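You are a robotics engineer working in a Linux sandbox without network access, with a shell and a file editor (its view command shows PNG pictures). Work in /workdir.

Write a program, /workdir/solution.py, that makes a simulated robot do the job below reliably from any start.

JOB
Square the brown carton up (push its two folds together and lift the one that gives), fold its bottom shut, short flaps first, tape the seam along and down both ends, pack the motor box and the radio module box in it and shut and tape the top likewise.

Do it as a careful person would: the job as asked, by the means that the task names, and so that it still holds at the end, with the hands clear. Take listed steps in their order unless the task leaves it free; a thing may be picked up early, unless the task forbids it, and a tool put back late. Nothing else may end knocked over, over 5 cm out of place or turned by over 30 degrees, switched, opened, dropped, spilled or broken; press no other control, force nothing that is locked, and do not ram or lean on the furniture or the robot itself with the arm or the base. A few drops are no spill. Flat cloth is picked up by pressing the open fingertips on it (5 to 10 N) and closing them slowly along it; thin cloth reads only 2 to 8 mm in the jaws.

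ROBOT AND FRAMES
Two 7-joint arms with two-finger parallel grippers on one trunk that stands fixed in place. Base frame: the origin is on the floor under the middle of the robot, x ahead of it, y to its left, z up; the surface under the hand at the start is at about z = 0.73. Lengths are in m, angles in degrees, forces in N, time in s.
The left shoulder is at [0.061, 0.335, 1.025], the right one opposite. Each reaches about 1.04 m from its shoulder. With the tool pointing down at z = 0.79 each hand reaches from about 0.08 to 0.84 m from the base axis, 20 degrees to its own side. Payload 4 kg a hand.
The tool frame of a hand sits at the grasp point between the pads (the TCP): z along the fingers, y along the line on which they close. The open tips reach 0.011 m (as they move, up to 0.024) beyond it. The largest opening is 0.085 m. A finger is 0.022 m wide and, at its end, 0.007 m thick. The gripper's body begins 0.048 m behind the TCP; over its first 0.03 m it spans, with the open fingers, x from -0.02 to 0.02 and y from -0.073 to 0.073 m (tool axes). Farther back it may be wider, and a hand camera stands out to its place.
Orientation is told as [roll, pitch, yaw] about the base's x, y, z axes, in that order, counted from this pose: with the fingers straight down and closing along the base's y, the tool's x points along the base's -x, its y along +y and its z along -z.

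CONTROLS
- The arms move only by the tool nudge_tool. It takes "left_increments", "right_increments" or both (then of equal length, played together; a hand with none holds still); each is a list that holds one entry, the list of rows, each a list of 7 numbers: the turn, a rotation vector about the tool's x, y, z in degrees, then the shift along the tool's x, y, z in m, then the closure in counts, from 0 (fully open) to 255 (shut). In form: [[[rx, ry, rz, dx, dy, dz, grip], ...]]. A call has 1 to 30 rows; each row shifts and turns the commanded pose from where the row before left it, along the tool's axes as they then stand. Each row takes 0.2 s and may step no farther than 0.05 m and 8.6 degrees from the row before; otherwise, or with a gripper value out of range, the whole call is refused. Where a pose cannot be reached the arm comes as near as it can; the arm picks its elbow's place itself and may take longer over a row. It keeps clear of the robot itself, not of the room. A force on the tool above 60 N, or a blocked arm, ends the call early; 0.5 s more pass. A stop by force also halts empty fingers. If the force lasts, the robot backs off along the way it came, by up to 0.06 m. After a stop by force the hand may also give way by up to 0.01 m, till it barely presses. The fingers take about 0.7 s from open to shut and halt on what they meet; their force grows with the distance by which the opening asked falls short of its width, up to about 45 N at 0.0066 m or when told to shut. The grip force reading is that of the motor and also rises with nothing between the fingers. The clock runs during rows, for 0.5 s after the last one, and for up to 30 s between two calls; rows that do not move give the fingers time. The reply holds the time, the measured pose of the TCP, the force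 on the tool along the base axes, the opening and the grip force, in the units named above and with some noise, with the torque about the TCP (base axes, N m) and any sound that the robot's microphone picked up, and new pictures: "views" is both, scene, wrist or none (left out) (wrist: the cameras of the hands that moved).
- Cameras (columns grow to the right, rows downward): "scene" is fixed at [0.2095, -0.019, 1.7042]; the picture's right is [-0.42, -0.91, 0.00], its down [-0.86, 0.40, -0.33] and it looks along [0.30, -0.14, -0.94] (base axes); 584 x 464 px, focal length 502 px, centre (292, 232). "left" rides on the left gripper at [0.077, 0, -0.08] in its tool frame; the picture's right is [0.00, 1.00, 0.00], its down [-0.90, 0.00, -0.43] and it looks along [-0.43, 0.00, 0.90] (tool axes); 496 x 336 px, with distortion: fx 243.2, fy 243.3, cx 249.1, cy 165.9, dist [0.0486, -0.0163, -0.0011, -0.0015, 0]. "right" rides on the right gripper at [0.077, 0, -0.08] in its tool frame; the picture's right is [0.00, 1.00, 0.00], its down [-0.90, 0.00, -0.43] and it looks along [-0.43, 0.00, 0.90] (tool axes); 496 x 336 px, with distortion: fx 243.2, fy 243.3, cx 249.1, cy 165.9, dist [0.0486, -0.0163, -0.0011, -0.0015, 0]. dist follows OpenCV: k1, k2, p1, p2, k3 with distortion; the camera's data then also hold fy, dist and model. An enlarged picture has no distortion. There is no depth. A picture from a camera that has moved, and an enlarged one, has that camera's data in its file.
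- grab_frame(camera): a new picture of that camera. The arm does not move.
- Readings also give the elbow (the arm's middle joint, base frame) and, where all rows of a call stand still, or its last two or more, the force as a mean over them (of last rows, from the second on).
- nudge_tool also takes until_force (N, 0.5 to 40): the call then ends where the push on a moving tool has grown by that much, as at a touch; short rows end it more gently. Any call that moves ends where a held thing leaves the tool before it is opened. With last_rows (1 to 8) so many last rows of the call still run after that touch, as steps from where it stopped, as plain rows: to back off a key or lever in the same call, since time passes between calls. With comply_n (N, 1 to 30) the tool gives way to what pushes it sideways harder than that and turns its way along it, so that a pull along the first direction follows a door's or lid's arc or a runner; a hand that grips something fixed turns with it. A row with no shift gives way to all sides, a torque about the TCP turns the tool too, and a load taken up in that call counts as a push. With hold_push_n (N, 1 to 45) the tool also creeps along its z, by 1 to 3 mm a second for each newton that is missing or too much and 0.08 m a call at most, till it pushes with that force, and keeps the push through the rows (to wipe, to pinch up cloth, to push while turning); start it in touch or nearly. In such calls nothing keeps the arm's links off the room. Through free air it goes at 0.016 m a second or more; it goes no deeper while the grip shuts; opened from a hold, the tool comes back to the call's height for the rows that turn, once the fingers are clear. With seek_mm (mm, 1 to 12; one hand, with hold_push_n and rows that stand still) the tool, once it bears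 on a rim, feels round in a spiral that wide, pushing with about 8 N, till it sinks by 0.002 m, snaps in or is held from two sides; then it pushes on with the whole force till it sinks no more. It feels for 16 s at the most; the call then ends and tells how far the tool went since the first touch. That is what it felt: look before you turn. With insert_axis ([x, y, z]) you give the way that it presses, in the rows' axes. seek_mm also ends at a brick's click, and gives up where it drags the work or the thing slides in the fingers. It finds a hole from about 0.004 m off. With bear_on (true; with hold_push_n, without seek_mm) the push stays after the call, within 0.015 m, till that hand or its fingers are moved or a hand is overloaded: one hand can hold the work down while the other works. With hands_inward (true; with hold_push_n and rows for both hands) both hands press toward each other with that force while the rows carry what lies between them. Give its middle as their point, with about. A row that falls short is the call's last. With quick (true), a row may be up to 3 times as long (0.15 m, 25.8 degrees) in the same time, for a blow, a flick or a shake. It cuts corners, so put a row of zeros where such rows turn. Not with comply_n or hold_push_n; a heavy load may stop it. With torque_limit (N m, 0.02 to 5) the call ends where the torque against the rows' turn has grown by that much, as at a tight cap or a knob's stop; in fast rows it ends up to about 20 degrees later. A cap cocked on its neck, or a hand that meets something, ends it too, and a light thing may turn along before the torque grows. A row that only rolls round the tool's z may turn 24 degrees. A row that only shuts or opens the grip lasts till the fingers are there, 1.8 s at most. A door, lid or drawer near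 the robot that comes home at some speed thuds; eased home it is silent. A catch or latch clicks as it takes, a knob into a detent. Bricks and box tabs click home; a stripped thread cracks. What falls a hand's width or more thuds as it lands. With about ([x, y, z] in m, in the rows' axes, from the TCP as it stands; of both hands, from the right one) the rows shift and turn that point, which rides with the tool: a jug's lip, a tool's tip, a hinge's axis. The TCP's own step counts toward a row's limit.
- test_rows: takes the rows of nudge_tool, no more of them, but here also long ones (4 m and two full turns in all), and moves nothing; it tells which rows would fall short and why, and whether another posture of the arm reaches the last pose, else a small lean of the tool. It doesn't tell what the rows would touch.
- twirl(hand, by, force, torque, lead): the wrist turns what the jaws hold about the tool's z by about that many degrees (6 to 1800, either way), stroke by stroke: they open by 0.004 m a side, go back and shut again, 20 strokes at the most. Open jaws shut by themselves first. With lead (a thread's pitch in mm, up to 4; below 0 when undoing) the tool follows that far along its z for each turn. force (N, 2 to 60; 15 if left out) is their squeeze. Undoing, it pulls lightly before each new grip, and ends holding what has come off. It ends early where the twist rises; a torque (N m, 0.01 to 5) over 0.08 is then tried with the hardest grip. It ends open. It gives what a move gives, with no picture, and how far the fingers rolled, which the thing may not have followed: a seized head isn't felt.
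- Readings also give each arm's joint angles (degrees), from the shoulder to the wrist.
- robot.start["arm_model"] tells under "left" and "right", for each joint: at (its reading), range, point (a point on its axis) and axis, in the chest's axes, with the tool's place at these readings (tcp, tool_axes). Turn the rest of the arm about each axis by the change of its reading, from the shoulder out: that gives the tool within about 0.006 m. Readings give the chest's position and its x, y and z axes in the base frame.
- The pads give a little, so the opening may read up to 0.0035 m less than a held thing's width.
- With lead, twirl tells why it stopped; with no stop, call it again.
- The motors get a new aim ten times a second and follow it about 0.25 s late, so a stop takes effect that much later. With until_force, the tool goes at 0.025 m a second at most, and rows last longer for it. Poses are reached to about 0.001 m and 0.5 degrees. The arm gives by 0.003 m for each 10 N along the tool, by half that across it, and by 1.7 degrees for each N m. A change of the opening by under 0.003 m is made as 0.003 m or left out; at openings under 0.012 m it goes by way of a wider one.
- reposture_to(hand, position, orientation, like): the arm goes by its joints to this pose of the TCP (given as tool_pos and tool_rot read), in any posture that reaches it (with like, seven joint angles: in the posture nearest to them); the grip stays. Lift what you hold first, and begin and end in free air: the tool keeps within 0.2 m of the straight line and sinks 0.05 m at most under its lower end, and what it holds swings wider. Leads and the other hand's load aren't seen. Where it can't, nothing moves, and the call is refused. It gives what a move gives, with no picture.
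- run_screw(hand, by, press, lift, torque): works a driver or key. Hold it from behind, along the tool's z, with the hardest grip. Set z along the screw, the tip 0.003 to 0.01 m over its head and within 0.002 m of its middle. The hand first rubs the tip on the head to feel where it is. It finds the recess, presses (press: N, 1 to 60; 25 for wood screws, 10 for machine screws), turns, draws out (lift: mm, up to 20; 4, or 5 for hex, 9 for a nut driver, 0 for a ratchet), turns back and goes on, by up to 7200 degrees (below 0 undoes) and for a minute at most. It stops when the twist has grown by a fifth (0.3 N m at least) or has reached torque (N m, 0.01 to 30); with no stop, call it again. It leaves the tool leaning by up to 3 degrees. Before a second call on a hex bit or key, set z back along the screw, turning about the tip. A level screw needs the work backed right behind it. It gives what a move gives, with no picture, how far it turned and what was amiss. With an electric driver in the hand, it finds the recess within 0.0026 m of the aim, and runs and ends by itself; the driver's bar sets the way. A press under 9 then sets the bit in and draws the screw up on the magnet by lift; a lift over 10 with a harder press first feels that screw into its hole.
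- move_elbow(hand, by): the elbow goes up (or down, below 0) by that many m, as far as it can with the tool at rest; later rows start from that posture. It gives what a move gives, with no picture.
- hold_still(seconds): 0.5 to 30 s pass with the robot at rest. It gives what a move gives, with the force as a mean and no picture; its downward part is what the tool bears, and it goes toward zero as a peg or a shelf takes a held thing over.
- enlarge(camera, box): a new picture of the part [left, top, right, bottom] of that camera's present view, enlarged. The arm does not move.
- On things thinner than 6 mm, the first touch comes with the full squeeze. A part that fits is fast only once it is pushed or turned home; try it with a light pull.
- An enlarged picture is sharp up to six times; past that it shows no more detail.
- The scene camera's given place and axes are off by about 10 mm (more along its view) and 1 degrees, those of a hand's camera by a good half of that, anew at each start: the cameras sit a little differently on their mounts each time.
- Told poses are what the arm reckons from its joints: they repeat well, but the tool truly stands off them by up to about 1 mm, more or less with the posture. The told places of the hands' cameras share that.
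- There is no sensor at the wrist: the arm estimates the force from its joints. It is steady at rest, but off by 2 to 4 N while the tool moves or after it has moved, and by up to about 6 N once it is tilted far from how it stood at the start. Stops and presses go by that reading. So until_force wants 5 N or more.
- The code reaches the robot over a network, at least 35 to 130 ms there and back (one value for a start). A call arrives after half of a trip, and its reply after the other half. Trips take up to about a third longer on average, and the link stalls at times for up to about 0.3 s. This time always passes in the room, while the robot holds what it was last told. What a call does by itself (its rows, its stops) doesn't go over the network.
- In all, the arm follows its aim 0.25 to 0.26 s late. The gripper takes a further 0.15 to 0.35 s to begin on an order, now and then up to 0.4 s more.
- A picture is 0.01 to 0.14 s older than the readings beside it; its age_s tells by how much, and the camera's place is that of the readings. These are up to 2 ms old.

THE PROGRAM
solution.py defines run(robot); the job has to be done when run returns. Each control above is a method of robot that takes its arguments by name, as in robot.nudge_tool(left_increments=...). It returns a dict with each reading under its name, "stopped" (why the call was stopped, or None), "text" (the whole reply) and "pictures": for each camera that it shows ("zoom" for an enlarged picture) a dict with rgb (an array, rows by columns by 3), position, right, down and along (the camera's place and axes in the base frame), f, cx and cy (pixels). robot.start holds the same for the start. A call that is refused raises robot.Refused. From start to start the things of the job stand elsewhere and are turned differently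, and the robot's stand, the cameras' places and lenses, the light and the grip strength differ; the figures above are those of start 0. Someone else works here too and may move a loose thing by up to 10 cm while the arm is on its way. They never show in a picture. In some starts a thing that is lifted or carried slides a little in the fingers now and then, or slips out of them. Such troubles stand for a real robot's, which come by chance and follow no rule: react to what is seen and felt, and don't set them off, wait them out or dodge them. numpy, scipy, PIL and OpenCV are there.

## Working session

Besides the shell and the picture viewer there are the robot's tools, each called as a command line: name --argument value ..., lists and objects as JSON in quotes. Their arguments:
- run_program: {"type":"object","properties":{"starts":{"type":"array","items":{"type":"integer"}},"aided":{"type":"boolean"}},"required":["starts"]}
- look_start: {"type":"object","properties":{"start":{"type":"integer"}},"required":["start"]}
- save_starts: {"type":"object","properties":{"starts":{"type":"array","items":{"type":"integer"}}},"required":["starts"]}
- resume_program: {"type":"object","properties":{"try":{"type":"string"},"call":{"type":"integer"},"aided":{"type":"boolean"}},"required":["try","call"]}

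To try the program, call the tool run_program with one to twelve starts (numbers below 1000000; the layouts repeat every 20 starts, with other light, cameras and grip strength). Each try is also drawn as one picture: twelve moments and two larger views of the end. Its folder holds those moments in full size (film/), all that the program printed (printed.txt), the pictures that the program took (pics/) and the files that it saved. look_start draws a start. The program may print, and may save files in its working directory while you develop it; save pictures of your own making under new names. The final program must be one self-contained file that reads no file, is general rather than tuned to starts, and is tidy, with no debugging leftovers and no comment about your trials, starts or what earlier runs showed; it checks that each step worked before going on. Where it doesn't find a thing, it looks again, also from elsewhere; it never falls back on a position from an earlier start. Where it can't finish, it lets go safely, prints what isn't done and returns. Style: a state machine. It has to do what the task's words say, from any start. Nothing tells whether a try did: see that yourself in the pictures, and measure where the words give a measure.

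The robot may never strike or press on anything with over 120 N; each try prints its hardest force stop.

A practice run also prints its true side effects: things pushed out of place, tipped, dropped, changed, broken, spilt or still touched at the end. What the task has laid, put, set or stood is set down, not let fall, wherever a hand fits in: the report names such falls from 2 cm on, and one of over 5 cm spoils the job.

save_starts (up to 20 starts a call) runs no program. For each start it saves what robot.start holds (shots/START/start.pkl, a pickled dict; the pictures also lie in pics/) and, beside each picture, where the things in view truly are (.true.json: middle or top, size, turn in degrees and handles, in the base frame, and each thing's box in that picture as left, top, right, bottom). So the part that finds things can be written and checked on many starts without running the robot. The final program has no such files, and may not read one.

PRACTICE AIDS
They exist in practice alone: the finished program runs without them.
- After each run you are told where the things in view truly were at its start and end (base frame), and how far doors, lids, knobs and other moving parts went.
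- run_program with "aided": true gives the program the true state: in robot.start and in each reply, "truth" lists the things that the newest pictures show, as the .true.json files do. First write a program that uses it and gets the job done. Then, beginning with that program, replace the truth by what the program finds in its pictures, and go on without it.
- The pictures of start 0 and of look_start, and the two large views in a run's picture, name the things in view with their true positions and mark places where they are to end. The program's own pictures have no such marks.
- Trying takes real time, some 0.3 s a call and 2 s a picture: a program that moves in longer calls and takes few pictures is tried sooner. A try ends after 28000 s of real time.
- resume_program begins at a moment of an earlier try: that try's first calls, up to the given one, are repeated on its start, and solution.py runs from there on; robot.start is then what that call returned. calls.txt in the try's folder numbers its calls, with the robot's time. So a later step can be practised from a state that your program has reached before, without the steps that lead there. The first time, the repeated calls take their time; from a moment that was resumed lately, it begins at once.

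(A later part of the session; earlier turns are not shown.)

```bash
cd /workdir; cat src/c_vision.py src/d_models.py
```

```text
# --------------------------------------------------------------------------------- vision

# Ranges of log(red / green) and log(green / blue), with the table taken as white.
COLOURS = {
    "card": ((0.11, 0.33), (0.16, 0.52)),
    "tape": ((0.33, 0.51), (0.40, 0.80)),
    "roll": ((0.30, 0.52), (0.52, 1.20)),
    "orange": ((0.49, 0.80), (0.48, 1.20)),
    "red": ((0.52, 2.00), (-0.15, 0.45)),
    "green": ((-0.80, -0.11), (0.00, 0.40)),
    "blue": ((-0.90, -0.08), (-1.20, -0.20)),
}
# Spread of a camera's error: shift (3), turn (3) and relative focal length.
CAMERA_SPREAD = vec(0.006, 0.006, 0.006, 0.7, 0.7, 0.7, 0.002)


class Camera:
    """What has been learnt about one hand camera: its white and the error of its mount."""

    def __init__(self, picture):
        rgb = cv2.GaussianBlur(picture["rgb"].astype(np.float32), (0, 0), 1.5).reshape(-1, 3) + 4
        grey = np.abs(np.diff(np.log(rgb), axis=1)).max(axis=1) < 0.2
        bright = rgb.sum(axis=1) > np.median(rgb[grey].sum(axis=1))
        self.white = np.median(rgb[grey & bright], axis=0)
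        self.error = np.zeros(7)


class View:
    """One picture, free of distortion and colour cast, with the pose it was taken from."""

    def __init__(self, picture, camera):
        self.camera = camera
        self.focal = vec(picture["f"], picture.get("fy", picture["f"]))
        self.middle = vec(picture["cx"], picture["cy"]) - 0.5
        self.position = vec(*picture["position"])
        self.axes = frame(vec(*picture["along"]), vec(*picture["right"]))
        matrix = np.vstack([np.column_stack([np.diag(self.focal), self.middle]), Z])
        rgb = cv2.undistort(picture["rgb"], matrix, vec(*picture.get("dist", [0] * 5)))
        self.rgb = (rgb.astype(np.float32) + 4) / camera.white
        self.size = vec(*rgb.shape[1::-1])
        smooth = cv2.GaussianBlur(self.rgb, (0, 0), 0.8)
        self.chroma = -np.diff(np.log(smooth), axis=2)
        self.light = smooth.mean(axis=2)
        fingers = (np.abs(self.chroma).max(axis=2) < 0.14) & (self.light < 0.5)
        fingers[:int(0.58 * len(rgb))] = False
        self.hidden = cv2.dilate((fingers | (rgb.max(axis=2) == 0)).astype(np.uint8), np.ones((5, 5)))

    def mask(self, colours):
        found = np.zeros(self.light.shape, bool)
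        for colour in colours:
            low, high = np.transpose(COLOURS[colour])
            found |= ((self.chroma > low) & (self.chroma < high)).all(axis=2)
        return cv2.morphologyEx((found & (self.light > 0.1)).astype(np.uint8), cv2.MORPH_OPEN,
                                np.ones((3, 3)))

    def _true(self):
        error = self.camera.error
        return (self.position + self.axes @ error[:3], turned(self.axes, error[3:6]),
                self.focal * (1 + error[6]))

    def project(self, points):
        position, axes, focal = self._true()
        seen = (points - position) @ axes
        return seen[..., :2] / np.maximum(seen[..., 2:], 0.01) * focal + self.middle

    def rays(self, pixels):
        position, axes, focal = self._true()
        return position, np.column_stack([(pixels - self.middle) / focal, np.ones(len(pixels))]) @ axes.T

    def on_level(self, pixels, z):
        position, rays = self.rays(pixels)
        return position + rays * (z - position[2]) / np.minimum(rays[:, 2:], -0.01)

    def sample(self, image, pixels, outside=0.0):
        """Values of an image at these pixels, which may lie between its own."""
        grid = pixels.reshape(-1, pixels.shape[-2], 2).astype(np.float32)
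        values = cv2.remap(image.astype(np.float32), grid, None, cv2.INTER_LINEAR, borderValue=outside)
        return values.reshape(pixels.shape[:-1] + image.shape[2:])

    def patches(self, colours, z):
        """Middle and area, on the level z, of each patch of these colours, largest first."""
        found = []
        joined = cv2.morphologyEx(self.mask(colours), cv2.MORPH_CLOSE, np.ones((5, 5)))
        for contour in cv2.findContours(joined, cv2.RETR_EXTERNAL, cv2.CHAIN_APPROX_SIMPLE)[0]:
            rim = self.on_level(contour[:, 0].astype(float), z)[:, :2].astype(np.float32)
            moments = cv2.moments(rim)
            if moments["m00"] > 1e-4 and np.abs(rim).max() < 1.3:
                found.append(Patch(moments["m00"], vec(moments["m10"] / moments["m00"],
                                                       moments["m01"] / moments["m00"], z), rim))
        return sorted(found, key=lambda patch: -patch.area)


class Patch(NamedTuple):
    area: float
    middle: np.ndarray
    rim: np.ndarray


class Outline:
    """Points on the outline of convex solids in one view, each tied to two of their corners."""

    def __init__(self, view, solids, spacing=4.0):
        self.view = view
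        cover = np.zeros(view.light.shape, np.uint8)
        ends, shares, normals, first = [], [], [], 0
        for solid in solids:
            pixels = view.project(solid).clip(-3000, 3000)
            hull = cv2.convexHull(pixels.astype(np.float32), returnPoints=False)[:, 0]
            cv2.fillConvexPoly(cover, np.round(pixels[hull] * 16).astype(np.int32), 1, shift=4)
            for start, end in zip(hull, np.roll(hull, -1)):
                edge = pixels[end] - pixels[start]
                count = round(min(np.linalg.norm(edge), 600) / spacing)
                if count:
                    ends += [(first + start, first + end)] * count
                    shares += list((np.arange(count) + 0.5) / count)
                    normals += [unit(vec(edge[1], -edge[0]))] * count
            first += len(solid)
        self.ends = np.array(ends, int).reshape(-1, 2)
        self.shares, self.normals = np.array(shares)[:, None], np.array(normals).reshape(-1, 2)
        self.pixels = self._project(solids)
        if len(ends):
            beyond = self.pixels[:, None] + self.normals[:, None] * vec(2.5, 4.5)[:, None]
            self._keep((view.sample(cover, beyond) + view.sample(view.hidden, beyond, 1)).max(axis=1) < 0.3)

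    def _project(self, solids):
        corners = np.vstack(solids)[self.ends]
        return self.view.project(corners[:, 0] + self.shares * (corners[:, 1] - corners[:, 0]))

    def _keep(self, kept):
        self.ends, self.shares = self.ends[kept], self.shares[kept]
        self.normals, self.pixels = self.normals[kept], self.pixels[kept]

    def snap(self, mask, reach):
        """Move each point to the nearby rim of the mask; drop those that find none."""
        if not len(self.pixels):
            return
        steps = np.arange(-reach - 3, reach + 3.25, 0.5)
        inside = self.view.sample(mask, self.pixels[:, None] + self.normals[:, None] * steps[:, None])
        windows = np.lib.stride_tricks.sliding_window_view(inside, 13, axis=1)
        fall = windows @ np.sign(np.arange(6, -7, -1)) / 6
        best = np.argmax(fall - 0.15 * np.abs(steps[6:-6]) / reach, axis=1)
        self.pixels = self.pixels + self.normals * steps[6:-6][best, None]
        for _ in range(2):
            across = self.pixels[:, None] + self.normals[:, None] * np.arange(-2.5, 2.75, 0.5)[:, None]
            colours = self.view.sample(self.view.rgb, across)
            colours -= colours[:, -1:]
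            share = np.einsum("ijk,ik->ij", colours, colours[:, 0])
            share = (share / (share[:, :1] + 1e-6)).clip(0, 1)
            self.pixels = self.pixels + self.normals * (0.5 * share.sum(axis=1, keepdims=True) - 2.75)
        self._keep(fall.max(axis=1) > 0.65)

    def misses(self, solids):
        return np.sum((self._project(solids) - self.pixels) * self.normals, axis=1)


def search(views, colours, shape, centre, yaws, radius):
    """The place on a grid at which the corners of the shape fall best on these colours."""
    corners = np.vstack(shape)
    corners = np.vstack([corners, (corners + np.roll(corners, 1, axis=0)) / 2])
    corners = corners[np.linspace(0, len(corners) - 1, min(len(corners), 90)).astype(int)]
    steps = np.linspace(-radius, radius, 2 * math.ceil(radius / 0.008) + 1)
    centres = centre + np.array([(x, y, 0) for x in steps for y in steps])
    gaps = [cv2.distanceTransform(1 - view.mask(colours), cv2.DIST_L2, 3).clip(0, 15) for view in views]
    gaps = [np.where(view.hidden, np.minimum(gap, 3), gap) for view, gap in zip(views, gaps)]
    costs = np.array([sum(view.sample(gap, view.project(centres[:, None] + corners @ spin(Z, yaw).T), 4)
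                          for view, gap in zip(views, gaps)).mean(axis=1) for yaw in yaws])
    turn, index = np.unravel_index(costs.argmin(), costs.shape)
    return Place(centres[index], yaws[turn])


def fit(views, colours, solids_of, guess, spread, calibrate=False):
    """Fit solids_of(values) to the views; give the values and the share of the outline that fits.

    With calibrate, the errors of the views' cameras are fitted along with the values.
    """
    cameras = list(dict.fromkeys(view.camera for view in views)) if calibrate else []
    masks = [view.mask(colours) for view in views]
    prior = np.concatenate([guess] + [np.zeros(7)] * len(cameras))
    spread = np.concatenate([spread] + [CAMERA_SPREAD] * len(cameras))
    state = (np.concatenate([guess] + [camera.error for camera in cameras]) - prior) / spread

    def solids(state):
        values = prior + state * spread
        for camera, error in zip(cameras, values[len(guess):].reshape(-1, 7)):
            camera.error = error
        return solids_of(values[:len(guess)])

    def misses(state):
        now = solids(state)
        return np.concatenate([outline.misses(now) for outline in outlines] + [state])

    for reach in (14, 10, 6, 4, 3):
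        outlines = [Outline(view, solids(state)) for view in views]
        expected = sum(len(outline.pixels) for outline in outlines)
        for outline, mask in zip(outlines, masks):
            outline.snap(mask, reach)
        state = least_squares(misses, state, loss="cauchy", f_scale=reach / 5, max_nfev=12).x
    good = np.sum(np.abs(misses(state)[:-len(state)]) < 1.5)
    return (prior + state * spread)[:len(guess)], good / max(expected, 25)


# --------------------------------------------------------------------------------- things

CARD = 0.0035
HALF_LENGTH, HALF_WIDTH = 0.1, 0.07
FLAP = 0.070
# From the middle of the carton's height to the creases of its long and short flaps.
LONG_CREASE, SHORT_CREASE = 0.0485, 0.0445
HALF_HEIGHT = 0.05
CARTON_COLOURS = ("card", "tape")
CORNER_SIGNS = np.array([(x, y, z) for x in (-1, 1) for y in (-1, 1) for z in (-1, 1)])


def block(middle, *half_edges):
    return middle + CORNER_SIGNS @ np.array(half_edges)


def placed(shape, x, y, yaw):
    axes = spin(Z, yaw)
    return [solid @ axes.T + vec(x, y, TABLE) for solid in shape]


def carton_panels(shear, upper, lower):
    """Walls and flaps around the z axis; upper and lower give each end's four flap angles.

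    The walls come in the order right, far, left, near. A square carton has a shear of 90.
    """
    length, width = HALF_LENGTH * X, HALF_WIDTH * heading(shear)
    panels = []
    for index, (middle, half) in enumerate(((-width, length), (length, width),
                                            (width, -length), (-length, -width))):
        out = unit(np.cross(half, Z))
        middle = middle + CARD / 2 * out
        crease = SHORT_CREASE if index % 2 else LONG_CREASE
        panels.append(block(middle, half, CARD / 2 * out, crease * Z))
        for up, angle in ((Z, upper[index]), (-Z, lower[index])):
            flap = FLAP / 2 * (up * cosd(angle) - out * sind(angle))
            panels.append(block(middle + crease * up + flap, half - 0.002 * unit(half), flap,
                                CARD / 2 * (out * cosd(angle) + up * sind(angle))))
    return panels


def standing_carton(upright, flaps=(0, 0, 0, 0)):
    """The carton on its shut bottom, or upside down on the edges of its open top flaps."""
    middle = HALF_HEIGHT if upright else LONG_CREASE + FLAP
    return [panel + middle * Z for panel in carton_panels(90, flaps, [90 * upright] * 4)]


def flat_carton():
    """The carton as it comes: x along its creases, with the short panel on top at -x."""
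    axes = np.column_stack([X, Z, -Y])
    return [panel @ axes.T + (CARD + HALF_WIDTH * sind(2)) * Z
            for panel in carton_panels(2, [0] * 4, [0] * 4)]


def lying_carton(shear=90):
    """The opened carton on a short wall, with x along the tube."""
    axes = np.column_stack([Z, -Y, X]) @ spin(Z, 90 - shear)
    return [panel @ axes.T + (CARD + HALF_LENGTH * sind(shear)) * Z
            for panel in carton_panels(shear, [0] * 4, [0] * 4)]


def box_shape(size):
    return [block(size[2] / 2 * Z, *np.diag(size) / 2)]
```

```bash
cd /workdir; for f in dev/lib.py dev/c2.py dev/c3.py dev/e4.py dev/e5.py dev/gun.py dev/st.py; do echo "#### $f"; cat $f; done
```

```text
#### dev/lib.py
import math, time, pickle, re
import numpy as np
import cv2
from scipy.spatial.transform import Rotation as Rot
np.set_printoptions(precision=4, suppress=True, linewidth=160)
R0=np.diag([-1.,1.,-1.])
def V(*a): return np.array(a,float)
def unit(v): v=np.asarray(v,float); return v/np.linalg.norm(v)
def rot(axis,deg): return Rot.from_rotvec(unit(axis)*math.radians(deg)).as_matrix()
X,Y,Z=np.eye(3)
def rpy(r,p,y): return Rot.from_euler('xyz',[r,p,y],degrees=True).as_matrix()@R0
def to_rpy(R): return Rot.from_matrix(R@R0).as_euler('xyz',degrees=True)
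def frame(z,y):
    z=unit(z); y=np.asarray(y,float); y=unit(y-z*(y@z)); return np.column_stack([np.cross(y,z),y,z])
def framex(z,x):
    z=unit(z); x=np.asarray(x,float); x=unit(x-z*(x@z)); return np.column_stack([x,np.cross(z,x),z])
def ang(Ra,Rb): return math.degrees(np.linalg.norm(Rot.from_matrix(Ra.T@Rb).as_rotvec()))
CAM_P=V(0.077,0,-0.08)
CAM_R=np.column_stack([V(0,1,0),unit([-0.902,0,-0.4315]),unit([-0.4315,0,0.902])])
def cam_pose(eye,target,down):
    z=unit(np.asarray(target)-eye); d=np.asarray(down,float); d=unit(d-z*(d@z))
    C=np.column_stack([np.cross(d,z),d,z]); R=C@CAM_R.T
    return eye-R@CAM_P,R
class Abort(Exception): pass
class Bot:
    def __init__(s,robot):
        s.robot=robot; s.r=robot.start; s.n=0
        s.p={};s.R={};s.g={};s.truth={}
        for h in('left','right'):
            s.sync(h); w=s.r[h+'_grip_width']; s.g[h]=int(np.clip(round(255*(1-w/0.085)),0,255))
        s.take(s.r); s.kin={h:Kin(pickle.load(open("/workdir/shots/0/start.pkl","rb")),h) for h in("left","right")}
    def take(s,r):
        if 'left_tool_pos' in r: s.r=r
        t=r.get('truth')
        if t:
            s.old=s.truth; s.truth=dict(s.truth); s.fresh=set()
            if isinstance(t,dict): t=t['things']
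            s.fresh={x['name'] for x in t}
            for x in t: s.truth[x['name']]=x
        return r
    def pos(s,h): return np.array(s.r[h+'_tool_pos'])
    def ori(s,h): return rpy(*s.r[h+'_tool_rot'])
    def force(s,h): return np.array(s.r[h+'_ft_force'])
    def sync(s,h): s.p[h]=s.pos(h); s.R[h]=s.ori(h)
    def call(s,name,**kw):
        s.n+=1
        return s.take(getattr(s.robot,name)(**kw))
    def show(s,tag='',hands=('left','right')):
        r=s.r
        print(f"[{s.n}] {tag} t={r['time_s']} stop={r.get('stopped')}")
        for h in hands:
            print('   ',h[0],r[h+'_tool_pos'],r[h+'_tool_rot'],'err',((s.pos(h)-s.p[h])*1000).round(1),round(ang(s.ori(h),s.R[h]),1),'F',r[h+'_ft_force'],'M',r[h+'_moment'],'w',r[h+'_grip_width'],r[h+'_grasp_force'],'q',[int(q) for q in r[h+'_joint angles']])
        for l in r['text'].split('\n'):
            if not l.startswith(('left_','right_','time_s','chest','stopped in','stops so far')) and l.strip() and 'joints allow' not in l: print('    >',l)
    def rows(s,paths,step,turn):
        cur={h:(s.p[h],s.R[h],s.g[h]) for h in paths}; seq={h:[] for h in paths}
        for i in range(max(len(w) for w in paths.values())):
            tg={};n=1
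            for h,w in paths.items():
                t=tuple(w[min(i,len(w)-1)])+(None,None)
                t=tuple(cur[h][k] if t[k] is None else t[k] for k in range(3)); t=(np.asarray(t[0],float),)+t[1:]
                tg[h]=t
                n=max(n,math.ceil(np.linalg.norm(t[0]-cur[h][0])/step-1e-6),math.ceil(ang(t[1],cur[h][1])/turn-1e-6))
            for h in paths:
                a,b=cur[h],tg[h]; rv=Rot.from_matrix(a[1].T@b[1]).as_rotvec()
                for k in range(1,n+1):
                    seq[h].append((a[0]+(b[0]-a[0])*k/n,a[1]@Rot.from_rotvec(rv*k/n).as_matrix(),b[2]))
                cur[h]=b
        return seq
    def move(s,left=None,right=None,step=0.04,turn=8.0,views=None,hold=0,**kw):
        """left/right: list of (p,R,grip); None entries keep the former value"""
        seq=s.rows({h:(w if isinstance(w,list) else [w]) for h,w in(('left',left),('right',right)) if w is not None},step,turn)
        for h in seq: seq[h]+=[seq[h][-1]]*hold
        s.heard=[]
        while True:
            args={}; last=len(next(iter(seq.values())))<=30
            for h in seq:
                rows=[];p,R=s.p[h],s.R[h]
                for q,Q,g in seq[h][:30]:
                    rows.append([float(x) for x in Rot.from_matrix(R.T@Q).as_rotvec(degrees=True)]+[float(x) for x in R.T@(q-p)]+[int(g)])
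                    p,R=q,Q
                args[h+'_increments']=[rows]; s.p[h],s.R[h],s.g[h]=p,R,g
            if views and last: args['views']=views
            r=s.call('nudge_tool',**args,**kw)
            for l in r['text'].split('\n'):
                if l.startswith('heard'): s.heard+=l[7:].split(', ')
            if r['stopped']:
                rest={h:[(s.p[h],s.R[h],s.g[h])] for h in s.p}
                for h in s.p: s.sync(h)
                m=re.search(r'row (\d+)',r['stopped'])
                if 'held thing left' in r['stopped'] and m:
                    print('    (went on:',r['stopped'][:70],')')
                    rest.update({h:seq[h][int(m.group(1))-1:] for h in seq}); seq=s.rows(rest,step*1.01,turn*1.01); continue
                if 'until_force' not in kw: s.show('stop'); raise Abort()
                return r
            if 'short by' in r['text']:
                print('    SHORT:',[l for l in r['text'].split('\n') if 'short by' in l])
                for h in seq: s.sync(h)
                s.show('short'); raise Abort()
            if last: return r
            seq={h:w[30:] for h,w in seq.items()}
    def repose(s,h,p,R,like=None):
        kw={} if like is None else {'like':[float(x) for x in like]}
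        r=s.call('reposture_to',hand=h,position=[float(x) for x in p],orientation=[float(x) for x in to_rpy(R)],**kw)
        s.sync(h); return r
    def zoom(s,cam,box): return s.call('enlarge',camera=cam,box=[int(b) for b in box])['pictures']['zoom']
    def grab(s,cam): return s.call('grab_frame',camera=cam)['pictures'][cam]
    def parts(s):
        out=[]
        for k,t in s.truth.items():
            if 'now' in t and k in s.fresh: out.append(''.join(w[0] for w in k.split()[2:]).upper()+f" {t['now']:.0f}")
        c=s.truth.get('brown carton',{})
        print('    T:',c.get('centre'),c.get('yaw'),c.get('tilt'),'; '.join(sorted(out)))
def project(pic,P):
    P=np.atleast_2d(P)-pic['position']; x=P@pic['right']; y=P@pic['down']; z=P@pic['along']
    x=x/z;y=y/z
    if 'dist' in pic:
        k1,k2,p1,p2,k3=pic['dist']; r2=x*x+y*y; s=1+k1*r2+k2*r2*r2+k3*r2**3
        x,y=x*s+2*p1*x*y+p2*(r2+2*x*x),y*s+p1*(r2+2*y*y)+2*p2*x*y
    return np.column_stack([pic['cx']+pic['f']*x,pic['cy']+pic.get('fy',pic['f'])*y])
def zoom_at(b,cam,pic,P,size):
    u,v=project(pic,P)[0]; H,W=pic['rgb'].shape[:2]
    w=size*pic['f']/np.linalg.norm(P-pic['position']); w=min(max(w,W/6),W); h=w*H/W
    l=np.clip(u-w/2,0,W-w); t=np.clip(v-h/2,0,H-h)
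    return b.zoom(cam,[l,t,l+w,t+h])
def axrot(a,t):
    c,s=math.cos(t),math.sin(t); x,y,z=a; C=1-c
    return np.array([[c+x*x*C,x*y*C-z*s,x*z*C+y*s],[y*x*C+z*s,c+y*y*C,y*z*C-x*s],[z*x*C-y*s,z*y*C+x*s,c+z*z*C]])
def logR(R):
    v=np.array([R[2,1]-R[1,2],R[0,2]-R[2,0],R[1,0]-R[0,1]])/2; s=np.linalg.norm(v); c=(np.trace(R)-1)/2
    if s<1e-6: return v if c>0 else Rot.from_matrix(R).as_rotvec()
    return v*math.atan2(s,c)/s
class Kin:
    def __init__(s,start,h):
        m=start['arm_model'][h]; o=np.array(start['chest position']); s.h=h
        s.at=np.radians(m['at']); s.lo,s.hi=np.radians(m['range']).T
        s.pt=np.array(m['point'])+o; s.ax=np.array([unit(a) for a in m['axis']])
        s.tcp=np.array(m['tcp'])+o; U,_,W=np.linalg.svd(np.array(m['tool_axes']).T); s.Rt=U@W
    def fk(s,q):
        R=np.eye(3);t=np.zeros(3);P=np.empty((7,3));A=np.empty((7,3))
        for i in range(7):
            P[i]=R@s.pt[i]+t; A[i]=R@s.ax[i]
            Q=axrot(A[i],q[i]-s.at[i]); R=Q@R; t=Q@(t-P[i])+P[i]
        return R@s.tcp+t,R@s.Rt,P,A
    def ik(s,p,R,q,elbow=None,it=40,wrap=False):
        q=np.array(q,float)
        for k in range(it):
            x,Q,P,A=s.fk(q); e=np.r_[p-x,0.3*logR(R@Q.T)]
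            J=np.vstack([np.cross(A,x-P).T,0.3*A.T])
            Ji=J.T@np.linalg.inv(J@J.T+1e-4*np.eye(6)); d=Ji@e
            if elbow is not None:
                Je=np.zeros((3,7)); Je[:,:3]=np.cross(A[:3],P[3]-P[:3]).T
                n=np.linalg.svd(J)[2][-1]; g=Je@n
                d=d+n*np.clip(g@(elbow-P[3])/(g@g+1e-3),-0.3,0.3)*0.7
            m=np.abs(d).max()
            q=q+d*min(1,0.4/max(m,1e-9))
            if wrap: q[::2]=(q[::2]+math.pi)%(2*math.pi)-math.pi; q[1::2]=np.clip(q[1::2],s.lo[1::2],s.hi[1::2])
            else: q=np.clip(q,s.lo,s.hi)
            if m<1e-3: break
        x,Q,P,A=s.fk(q)
        return q,np.linalg.norm(p-x)+0.3*np.linalg.norm(logR(R@Q.T)),P
    def solve(s,p,R,out=0.1):
        sg=1 if s.h=='left' else -1
        w=p-0.31*R[:,2]; sh=s.pt[1]; az=math.atan2(w[1]-sh[1],w[0]-sh[0])
        el=(sh+w)/2+V(0,sg*out,0.35)
        best=None
        for q5,q6 in((0,1.2),(1.5,1.2),(-1.5,1.2),(3,1.2)):
            q,e,P=s.ik(p,R,[-sg*az,0.4,0,1.5,q5,q6,0],el,wrap=True)
            if q[5]<0 and abs(q[4])>math.pi/2 or q[5]>0 and abs(q[4])>2.2:
                q=q.copy(); q[5]*=-1; q[[4,6]]=(q[[4,6]]+2*math.pi)%(2*math.pi)-math.pi
            if best is None or e<best[1]: best=(q,e,P)
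            if e<1e-3: break
        return best
def goto(b,h,p,R,out=0.1):
    q,e,P=b.kin[h].solve(p,R,out)
    return b.repose(h,p,R,np.clip(np.degrees(q),-174,174))
def joints(b,h): return np.radians(b.r[h+'_joint angles'])
def travel(b,h,p,R,g=None,out=0.08,**kw):
    k=b.kin[h]; q0=joints(b,h); q1,e,P=k.solve(p,R,out)
    if e>2e-3: print('travel: unreachable',h,p,e)
    n=max(1,math.ceil(np.degrees(np.abs(q1-q0)).max()/7)); p0=b.p[h]
    w=[(p0+(p-p0)*i/n,k.fk(q0+(q1-q0)*i/n)[1] if i<n else R,g) for i in range(1,n+1)]
    return b.move(**{h:w},**kw)
def down(yaw): return rpy(0,0,yaw)
def grip_of(w): return int(np.clip(round(255*(1-w/0.0853)),0,255))
#### dev/c2.py
SIDE={'left':1,'right':-1}
I=np.interp
class Car:
    def __init__(s,x,y,yaw,top):
        s.c=V(x,y,top); s.yaw=yaw; s.e=rot(Z,yaw)@X; s.n=np.cross(Z,s.e); s.B=np.column_stack([s.e,s.n,Z])
    def at(s,a,b,z): return s.c+s.B@V(a,b,z)
def touch(P,m,R,g):
    return P+m*(0.011*abs(R[:,0]@m)+(width_of(g)/2+0.007)*abs(R[:,1]@m))-tip_of(g)*R[:,2],R,g
def leaning(out,lean): return framex(-Z*cosd(lean)-out*sind(lean),out)
def flap_point(hinge,out,a,r):
    m=out*cosd(a)+Z*sind(a); return hinge+r*(Z*cosd(a)-out*sind(a))+0.002*m,m
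def raised(pose,d): return (pose[0]+d,)+tuple(pose[1:])
def short_pose(k,h,a):
    o=SIDE[h]*k.e; R=rot(o,-I(a,[0,70,130],[22,8,4]))@leaning(o,I(a,[0,60,125],[14,14,8]))
    return touch(*flap_point(k.at(SIDE[h]*0.102,0,-0.0055),o,a,I(a,[60,125],[0.05,0.045])),R,255)
def long_pose(k,h,a,s,r,lean,g):
    o=SIDE[h]*k.n
    return touch(*flap_point(k.at(s,SIDE[h]*0.072,-0.0015),o,a,r),leaning(o,lean),g)
def true_car(b,top):
    t=b.truth['brown carton']; y=(t['yaw']+90)%180-90; k=Car(*t['centre'][:2],y,top)
    sg=1 if (rot(Z,t['yaw'])@X)@k.e<0 else -1
    if top<0.86: sg=-sg
    k.c=k.c-sg*0.072*k.n; print('    car',k.c,y); return k
def shut_flaps(b,k):
    def rep(tag): b.show(tag); b.parts()
    for h in SIDE: travel(b,h,*raised(short_pose(k,h,-25),0.05*Z))
    both=lambda al:{h:[short_pose(k,h,a) for a in al] for h in SIDE}
    b.move(**both(np.arange(-25,123,7)),hold=2,views='scene'); b.parts()
    b.move(**both(np.arange(112,50,-12)))
    b.move(**{h:[raised(short_pose(k,h,52),0.07*Z+0.03*SIDE[h]*k.e),raised(short_pose(k,h,52),0.07*Z+0.03*SIDE[h]*k.e+0.14*SIDE[h]*k.n)] for h in SIDE},views='scene'); b.parts()
    keep=lambda z: touch(k.at(0,0.03,z),Z,leaning(k.n,0),0)
    lp=lambda h,a: long_pose(k,h,a,0.0,I(a,[0,45,80],[0.064,0.046,0.042]),30,0)
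    travel(b,'right',*raised(lp('right',-25),0.06*Z-0.05*k.n))
    travel(b,'left',*keep(0.1))
    b.move(left=[keep(0.04),keep(-0.024)],step=0.008,hold=2,views='scene'); b.parts()
    b.move(right=[lp('right',a) for a in np.arange(-25,66,5)],hold=2,views='scene'); b.parts()
    b.move(left=[keep(0.1),raised(lp('left',-25),0.06*Z+0.01*k.n)],views='scene'); b.parts()
    b.move(left=[lp('left',a) for a in np.arange(-25,66,5)],hold=1,views='scene'); b.parts()
    b.move(**{h:[lp(h,a) for a in np.arange(70,96,5)] for h in SIDE},hold=2,views='scene'); rep('long')
    b.move(**{h:[lp(h,a) for a in np.arange(85,20,-10)]+[raised(lp(h,25),0.08*Z+0.06*SIDE[h]*k.n)] for h in SIDE},views='scene'); b.parts()
def straddle(k,z): return touch(k.at(-0.075,0,z),Z,framex(-Z*cosd(10)+k.e*sind(10),k.e),grip_of(0.06))
def beside(k,z,y=0.053): return touch(k.at(0.02,y,z),Z,leaning(k.n,30),0)
def tape(b,k,g0,gyaw):
    u=-k.e; B=k.B
    def look(tag):
        r=b.r; print(tag,r['time_s'],'FR',(b.force('right')@B).round(1),'M',(V(*r['right_moment'])@B).round(2),'w',r['right_grip_width'],'FL',(b.force('left')@B).round(1),'roller',(roller_now(b)-k.c)@B,[l for l in r['text'].split('\n') if 'heard' in l]); b.parts()
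    G=rot(Z,gyaw); p=g0+G@GRIP_P; R=G@GRIP_R
    travel(b,'right',p+0.15*Z,R,grip_of(0.06))
    travel(b,'left',*straddle(k,0.09)); b.move(left=[straddle(k,0.05),straddle(k,-0.005)],step=0.006,hold=2,views='scene'); look('hold')
    b.move(right=[(p,),(None,None,255)],step=0.02,hold=4)
    gt=lambda s,z,phi,y=0: gun_tool(k.at(s,y,z),u,phi)
    via=[(p+0.12*Z,R),(V(0.47,-0.42,0.93),rot(Z,k.yaw)@GRIP_R),(V(0.48,-0.33,1.06),gt(0,0,40)[1])]
    b.move(right=via+[gt(0.135,0.04,88,-0.12),gt(0.135,0.03,88),gt(0.128,-0.06,88)],step=0.025,turn=6,views='scene'); look('ready')
    b.move(right=gt(0.109,-0.06,88),step=0.004,hold=2,views='scene'); look('press')
    b.move(right=[gt(0.109,-0.004,88),gt(0.107,0.006,88),gt(0.1,0.012,89),gt(0.09,0.0095,90),gt(0.04,0.0095,95)],step=0.005,hold=2,views='scene'); look('top')
    b.move(left=[straddle(k,0.03),raised(straddle(k,0.06),0.14*k.n)],step=0.02); travel(b,'left',*beside(k,0.04,0.09))
    b.move(left=[beside(k,0.01),beside(k,-0.006)],step=0.005,hold=2,views='scene'); look('beside')
    b.move(right=[gt(0.0,0.009,75),gt(-0.05,0.008,55),gt(-0.098,0.008,38)],step=0.006,turn=3,hold=1,views='scene'); look('end')
    b.move(right=[gt(-0.107,0.006,38),gt(-0.1125,0.0,38),gt(-0.113,-0.008,38)],step=0.003,hold=1,views='scene'); look('corner')
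    b.move(right=[gt(-0.111,-0.025,38),gt(-0.110,-0.06,38)],step=0.005,hold=1,views='scene'); look('down')
    b.move(right=[gt(-0.112,-0.06,46),gt(-0.115,-0.06,55)],turn=3,hold=1,views='scene'); look('cut')
    b.move(right=[gt(-0.135,-0.06,55),gt(-0.135,0.04,55,-0.06)]+via[::-1]+[(p+0.01*Z,)],step=0.025,turn=6); look('back')
    b.move(right=[(p+0.0005*Z,),(None,None,grip_of(0.06))],step=0.003,hold=3); b.move(right=(p+0.15*Z,),left=beside(k,0.1,0.15),views='scene'); b.parts(); gun_in_hand(b)
def pinch2(c,n,a,gap,tilt=None):
    x=rot(n,a)@np.cross(n,Z); tilt=22*max(0,-sind(a)) if tilt is None else tilt
    return {h:touch(c+s*n*gap,s*n,framex(-s*n*cosd(tilt)-x*sind(tilt),x),grip_of(0.055)) for h,s in SIDE.items()}
def roll_over(b,c0,yaw0,a0,a1,corners,xy,yaw1):
    """corners: (along e, up) of the outline, from the pinch point"""
    n0=rot(Z,yaw0)@Y; n1=rot(Z,yaw1)@Y; hw=0.0735
    o=pinch2(c0+0.16*Z,n0,a0,hw+0.06)
    for h in SIDE: travel(b,h,*o[h])
    b.move(**path([pinch2(c0,n0,a0,hw+0.03),pinch2(c0,n0,a0,hw+0.012)]),step=0.025)
    b.move(**pinch2(c0,n0,a0,hw-0.005),step=0.003,hold=2,views='scene'); b.show('pinch'); b.parts()
    low=lambda d: -min(-s*sind(d)+z*cosd(d) for s,z in corners)
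    w=[]
    for t in np.linspace(0,1,19):
        d=(a1-a0)*t; c=V(*(c0[:2]*(1-t)+t*np.array(xy)),TZ+low(d)+0.012)
        w.append(pinch2(c,rot(Z,yaw0*(1-t)+yaw1*t)@Y,a0+d,hw-0.005))
    b.move(**path(w),step=0.015,turn=6,views='scene'); b.show('turned'); b.parts()
    c1=c-0.012*Z
    b.move(**path([pinch2(c1,n1,a1,hw-0.005),pinch2(c1,n1,a1,hw+0.01)]),step=0.003)
    b.move(**path([pinch2(c1+0.03*Z,n1,a1,hw+0.04),pinch2(c1+0.16*Z,n1,a1,hw+0.06)]),views='scene'); b.parts()
    return c1
#### dev/c3.py
def rolled(k,s,z,beta,phi,N):
    """roller pressed with N on the outline point (s,z), whose normal stands beta degrees from e toward up"""
    n=V(cosd(beta),sind(beta)); P=V(s,z)+0.012*n
    d=0.1885*V(cosd(phi),-sind(phi))-0.0335*V(sind(phi),cosd(phi)); t=V(-d[1],d[0])
    P=P-N*(V(0.0011,0.0005)*n+0.05*(t@n)*t)
    return gun_tool(k.at(P[0],0,P[1]),-k.e,phi)
def tape(b,k,g0,gyaw,N=6.0):
    u=-k.e; B=k.B
    def look(tag):
        r=b.r; print(tag,r['time_s'],'FR',(b.force('right')@B).round(1),'M',(V(*r['right_moment'])@B).round(2),'w',r['right_grip_width'],'FL',(b.force('left')@B).round(1),'roller',((roller_now(b)-k.c)@B).round(3),*gun_true(b,k.c,k.e),b.heard)
    G=rot(Z,gyaw); p=g0+G@GRIP_P; R=G@GRIP_R
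    travel(b,'right',p+0.15*Z,R,grip_of(0.06))
    travel(b,'left',*straddle(k,0.09)); b.move(left=[straddle(k,0.05),straddle(k,-0.009)],step=0.006,hold=2,views='scene'); look('hold')
    b.move(right=[(p,),(None,None,255)],step=0.02,hold=4)
    gt=lambda s,z,phi,y=0: gun_tool(k.at(s,y,z),u,phi)
    via=[(p+0.12*Z,R),(V(0.47,-0.42,0.93),rot(Z,k.yaw)@GRIP_R),(V(0.48,-0.33,1.06),gt(0,0,40)[1])]
    b.move(right=via+[gt(0.135,0.04,92,-0.12),gt(0.135,0.03,92),gt(0.128,-0.058,92)],step=0.025,turn=6,views='scene'); look('ready')
    b.move(right=rolled(k,0.104,-0.058,0,92,N),step=0.004,hold=2,views='scene'); look('press')
    b.move(right=rolled(k,0.104,-0.005,0,92,N),step=0.005,views='scene'); look('up')
    b.move(right=[rolled(k,I(be,[0,90],[0.104,0.1]),I(be,[0,90],[-0.005,0]),be,92,N) for be in range(15,91,15)],step=0.005,views='scene'); look('corner')
    b.move(right=rolled(k,0.04,0,90,92,N+2),step=0.005,hold=2,views='scene'); look('top')
    b.move(left=[straddle(k,0.03),raised(straddle(k,0.06),0.14*k.n)],step=0.02); travel(b,'left',*beside(k,0.04,0.09))
    b.move(left=[beside(k,0.01),beside(k,-0.011)],step=0.005,hold=2,views='scene'); look('beside')
    b.move(right=[rolled(k,s,0,90,I(s,[-0.1,0.04],[28,92]),N+1) for s in np.arange(0.03,-0.101,-0.01)],step=0.006,turn=3,hold=1,views='scene'); look('end')
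    b.move(right=[gt(-0.118,0.006,28),gt(-0.124,-0.002,28),gt(-0.124,-0.01,28),rolled(k,-0.104,-0.01,180,28,N+1.5)],step=0.004,hold=1,views='scene'); look('corner')
    b.move(right=rolled(k,-0.104,-0.058,180,28,N+1.5),step=0.005,hold=1,views='scene'); look('down')
    b.move(right=[rolled(k,-0.104,-0.058,180,46,N),rolled(k,-0.104,-0.058,180,56,N-2)],turn=3,hold=1,views='scene'); look('cut')
    b.move(right=[gt(-0.135,-0.06,55),gt(-0.135,0.04,55,-0.06)]+via[::-1]+[(p+0.01*Z,)],step=0.025,turn=6); look('back')
    b.move(right=[(p+0.0005*Z,),(None,None,grip_of(0.06))],step=0.003,hold=3); b.move(right=(p+0.15*Z,),left=beside(k,0.1,0.15),views='scene'); b.parts(); gun_in_hand(b)
def pinch3(c,n,a,gap):
    x=rot(n,a)@np.cross(n,Z); t=24*cosd(a)
    return {h:touch(c+s*n*gap,s*n,rot(x,s*t)@framex(-s*n,x),255) for h,s in SIDE.items()}
def turn(b,c0,yaw0,a0,a1,c1,yaw1,high,hw=0.0735):
    n0=rot(Z,yaw0)@Y; n1=rot(Z,yaw1)@Y; sq=hw-0.006
    o=pinch3(c0+0.2*Z,n0,a0,hw+0.06)
    for h in SIDE: travel(b,h,*o[h])
    b.move(**path([pinch3(c0,n0,a0,hw+0.03),pinch3(c0,n0,a0,hw+0.012)]),step=0.025)
    b.move(**pinch3(c0,n0,a0,sq),step=0.003,hold=2,views='scene'); b.show('pinch'); b.parts()
    w=[pinch3(c0+0.02*Z,n0,a0,sq)]
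    for t in np.linspace(0,1,31):
        c=c0*(1-t)+t*c1; c[2]=min(high,c0[2]+0.03+t*0.4,c1[2]+0.03+(1-t)*0.4)
        w.append(pinch3(c,rot(Z,yaw0*(1-t)+yaw1*t)@Y,a0+(a1-a0)*t,sq))
    b.move(**path(w[:17]),step=0.015,turn=7,views='scene'); b.show('half'); b.parts()
    b.move(**path(w[17:]),step=0.015,turn=7,views='scene'); b.show('turned'); b.parts()
    b.move(**path([pinch3(c1+0.008*Z,n1,a1,sq)]),step=0.01)
    b.move(**path([pinch3(c1,n1,a1,sq)]),step=0.003,hold=2,views='scene'); b.show('down'); b.parts()
    b.move(**path([pinch3(c1,n1,a1,hw+0.01)]),step=0.003)
    b.move(**path([pinch3(c1+0.03*Z,n1,a1,hw+0.04),pinch3(c1+0.2*Z,n1,a1,hw+0.06)]),views='scene'); b.parts()

def pack(b,k,name,w,h,s,cam):
    m=b.truth[name]; c=V(*m['centre']); print(m)
    yaw=(m['yaw']-90)%180+90
    tip=lambda p,g: V(p[0],p[1],p[2]+tip_of(g))
    g1=grip_of(w-0.008); g0=grip_of(w+0.012); p=tip(V(c[0],c[1],TZ+h-0.02),grip_of(w))
    travel(b,'left',p+0.1*Z,down(yaw),0); b.move(left=[(p,),(None,None,g1)],step=0.02,hold=2); b.show('grip',['left'])
    q=k.at(s,0,0); q[2]=p[2]+0.008; R=framex(-Z,cam*k.e)
    b.move(left=[(V(p[0],p[1],0.84),),(V(0.62,0.15,0.96),)]); travel(b,'left',V(q[0],q[1],0.96),R)
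    for z in(0.88,0.83,0.80,q[2]+0.006):
        b.move(left=(V(q[0],q[1],z),),step=0.015,views='both'); b.show('z',['left']); b.parts()
    b.move(left=(q,),step=0.002,hold=2); b.show('down',['left'])
    b.move(left=(None,None,g0),hold=2); b.move(left=(V(q[0],q[1],0.98),),step=0.02,views='both'); b.parts(); print(b.truth[name])
#### dev/e4.py
def T(b,n): return b.truth[n]
def run(robot):
    b=Bot(robot)
    ts=V(*T(b,'folded orange t-shirt')['centre']); m=T(b,'motor box'); c=V(*m['centre'])
    yaw=(m['yaw']-135)%90+135
    travel(b,'left',V(c[0],c[1],0.9),down(yaw),0); b.show('over')
    b.move(left=[(V(c[0],c[1],0.758),),(None,None,grip_of(0.05))],hold=2); b.show('grip')
    pk=V(ts[0]+0.2,ts[1]-0.05,0.758)
    b.move(left=[(V(c[0],c[1],0.85),),(pk+0.09*Z,down(180)),(pk+0.01*Z,)])
    b.move(left=[(pk,),(None,None,0)],step=0.004,hold=2); b.move(left=(pk+0.12*Z,),views='scene'); b.show('parked')
    t=T(b,'brown carton'); c=V(*t['centre']); c[2]=TZ; u=rot(Z,t['yaw'])@X
    top=TZ+0.008+0.024
    travel(b,'left',c-0.03*u+0.12*Z,down(180),255); travel(b,'right',c+0.17*u+0.12*Z,down(90),255); b.show('over carton')
    L=c-0.03*u;Rr=c+0.17*u
    def at(p,z): return (V(p[0],p[1],z),)
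    b.move(left=at(L,top+0.01),right=at(Rr,top+0.01))
    b.move(left=at(L,top-0.004),right=at(Rr,top-0.004),step=0.002,hold=3); b.show('press')
    c2=V(0.46,ts[1]-0.3,TZ); u2=-Y
    b.move(left=at(c2-0.03*u2,top-0.004),right=at(c2+0.17*u2,top-0.004),step=0.01,hold=3,views='scene'); b.show('drag'); b.parts()
    b.move(left=at(c2-0.03*u2,top+0.05),right=at(c2+0.17*u2,top+0.05),views='scene'); b.show('up'); b.parts()
#### dev/e5.py
def run(robot):
    b=Bot(robot); b.g={'left':255,'right':255}
    u=rot(Z,-91)@X; v=np.cross(Z,u)
    c=V(0.461,-0.034,0.73); A0=c-0.1*u; C=c+0.24*u; B=c+0.1*u+0.0035*Z
    I=np.interp; w=0.04; gl=grip_of(w); lam=20
    def left(a,back=0.0):
        z=-Z*cosd(lam)+u*sind(lam); n=u*cosd(lam)+Z*sind(lam)
        K=B+0.2*(-u*cosd(a)+Z*sind(a))+0.0035*(-u*sind(a)-Z*cosd(a))*(a>0)
        top=0.007+0.2*sind(a)
        zO=TZ+top+I(a,[0,10,45,80,110],[0.0105,0.008,-0.002,-0.004,-0.002])-w*sind(lam)
        pre=I(a,[0,1,2,6,10,20,30,50,70],[2,14,20,20,14,8,5,3,2])/1000
        sl=min(math.tan(math.radians(lam)),1/math.tan(math.radians(max(a,1))))
        PO=K+u*(max(0,K[2]-zO)*sl+pre-back); PO[2]=zO
        return PO+w/2*n-tip_of(gl)*z,framex(z,v),gl
    def right(a,back=0.0):
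        pre=I(a,[0,1,2,6,10,20,30,50,70],[2,14,20,20,14,8,5,3,2])/1000
        lr=I(a,[40,85],[0,24]); h=0.002+0.022*sind(lr)
        e=C+Z*h+u*(I(a,[0,90],[0,0.0035])-pre+back-(h-0.0035)*cosd(a)/max(sind(a),0.5)*(a>40))
        return edge_hand(e,u,lr,110)
    def go(al,both=True,**k):
        r=b.move(left=[left(a) for a in al],right=[right(a) for a in al] if both else None,hold=3,views='scene',**k); b.show('a=%s'%al[-1],('left','right') if both else ('left',)); b.parts()
    l,r=left(0,0.014),right(0,0.014)
    b.move(left=[(l[0]+0.04*Z,)+l[1:],l],right=[(r[0]+0.04*Z,)+r[1:],r],step=0.02); b.show('down')
    go([0],step=0.003)
    go([0.3,0.6,1,1.5,2,3,4,5,6]); go([7,8,9,10,12,14,16,18,20])
    go(np.arange(22,61,2))
    go(np.arange(62,89,2))
    r=right(88,0.02); b.move(right=[r,(r[0]+0.1*Z+0.05*u,),(r[0]+0.15*Z+0.2*u,down(90))],views='scene',hold=2); b.show('right away'); b.parts()
    for al in(np.arange(90,111,2),np.arange(112,131,2),np.arange(131,140,1),np.arange(138,119,-2),np.arange(118,99,-2),np.arange(98,89,-2)): go(al,False)
    b.move(left=(b.p['left']+0.05*Z,),step=0.005,hold=5,views='scene'); b.show('up'); b.parts()
#### dev/gun.py
ROLLER=V(0.1415,-0.0505,0); RR_=0.012
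def gun_R(u,phi):
    """gun axes when the handle points phi degrees up from the travel direction u"""
    hd=u*math.cos(math.radians(phi))+Z*math.sin(math.radians(phi)); gz=np.cross(Z,u)
    return np.column_stack([-hd,np.cross(gz,-hd),gz])
GRIP_P=V(-0.047,-0.017,0.0); GRIP_R=framex(-Z,X)
def gun_tool(roller,u,phi):
    G=gun_R(u,phi); return roller+G@(GRIP_P-ROLLER),G@GRIP_R
def gun_in_hand(b):
    print('    gun',{k:v for k,v in b.truth['red tape gun'].items() if k not in('name','box')})
def roller_now(b):
    G=b.ori('right')@GRIP_R.T; return b.pos('right')+G@(ROLLER-GRIP_P)
def gun_true(b,c,e):
    t=b.truth['red tape gun']; B=np.column_stack([e,np.cross(Z,e),Z])
    g=(V(*t['centre'])-c)@B; d=(V(*t['handles'][0])-V(*t['centre']))@B
    phi=math.degrees(math.atan2(d[2],-d[0]))+10.25
    G=gun_R(-X,phi); return g+G@ROLLER,round(phi,1)
def side_hold(c,e,s,y,z,lean,w=0.085):
    n=np.cross(Z,e); g=grip_of(w); R=framex(-Z*cosd(lean)-n*sind(lean),Z)
    return c+s*e+y*n+z*Z+0.011*R[:,0]-tip_of(g)*R[:,2],R,g
#### dev/st.py
TZ=0.73
def sind(a): return math.sin(math.radians(a))
def cosd(a): return math.cos(math.radians(a))
def width_of(g): return max(0.0,0.0853*(1-g/255))
def tip_of(g): return 0.024-0.0567+math.sqrt(0.057**2-(width_of(g)/2-0.006)**2)
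def edge_hand(edge,out,lean,g,up=Z):
    """hand whose inner fingertip edge is at edge; it leans toward out, camera outside"""
    R=framex(-up*cosd(lean)-out*sind(lean),out*cosd(lean)-up*sind(lean))
    return edge+0.011*R[:,0]-tip_of(g)*R[:,2],R,g
```

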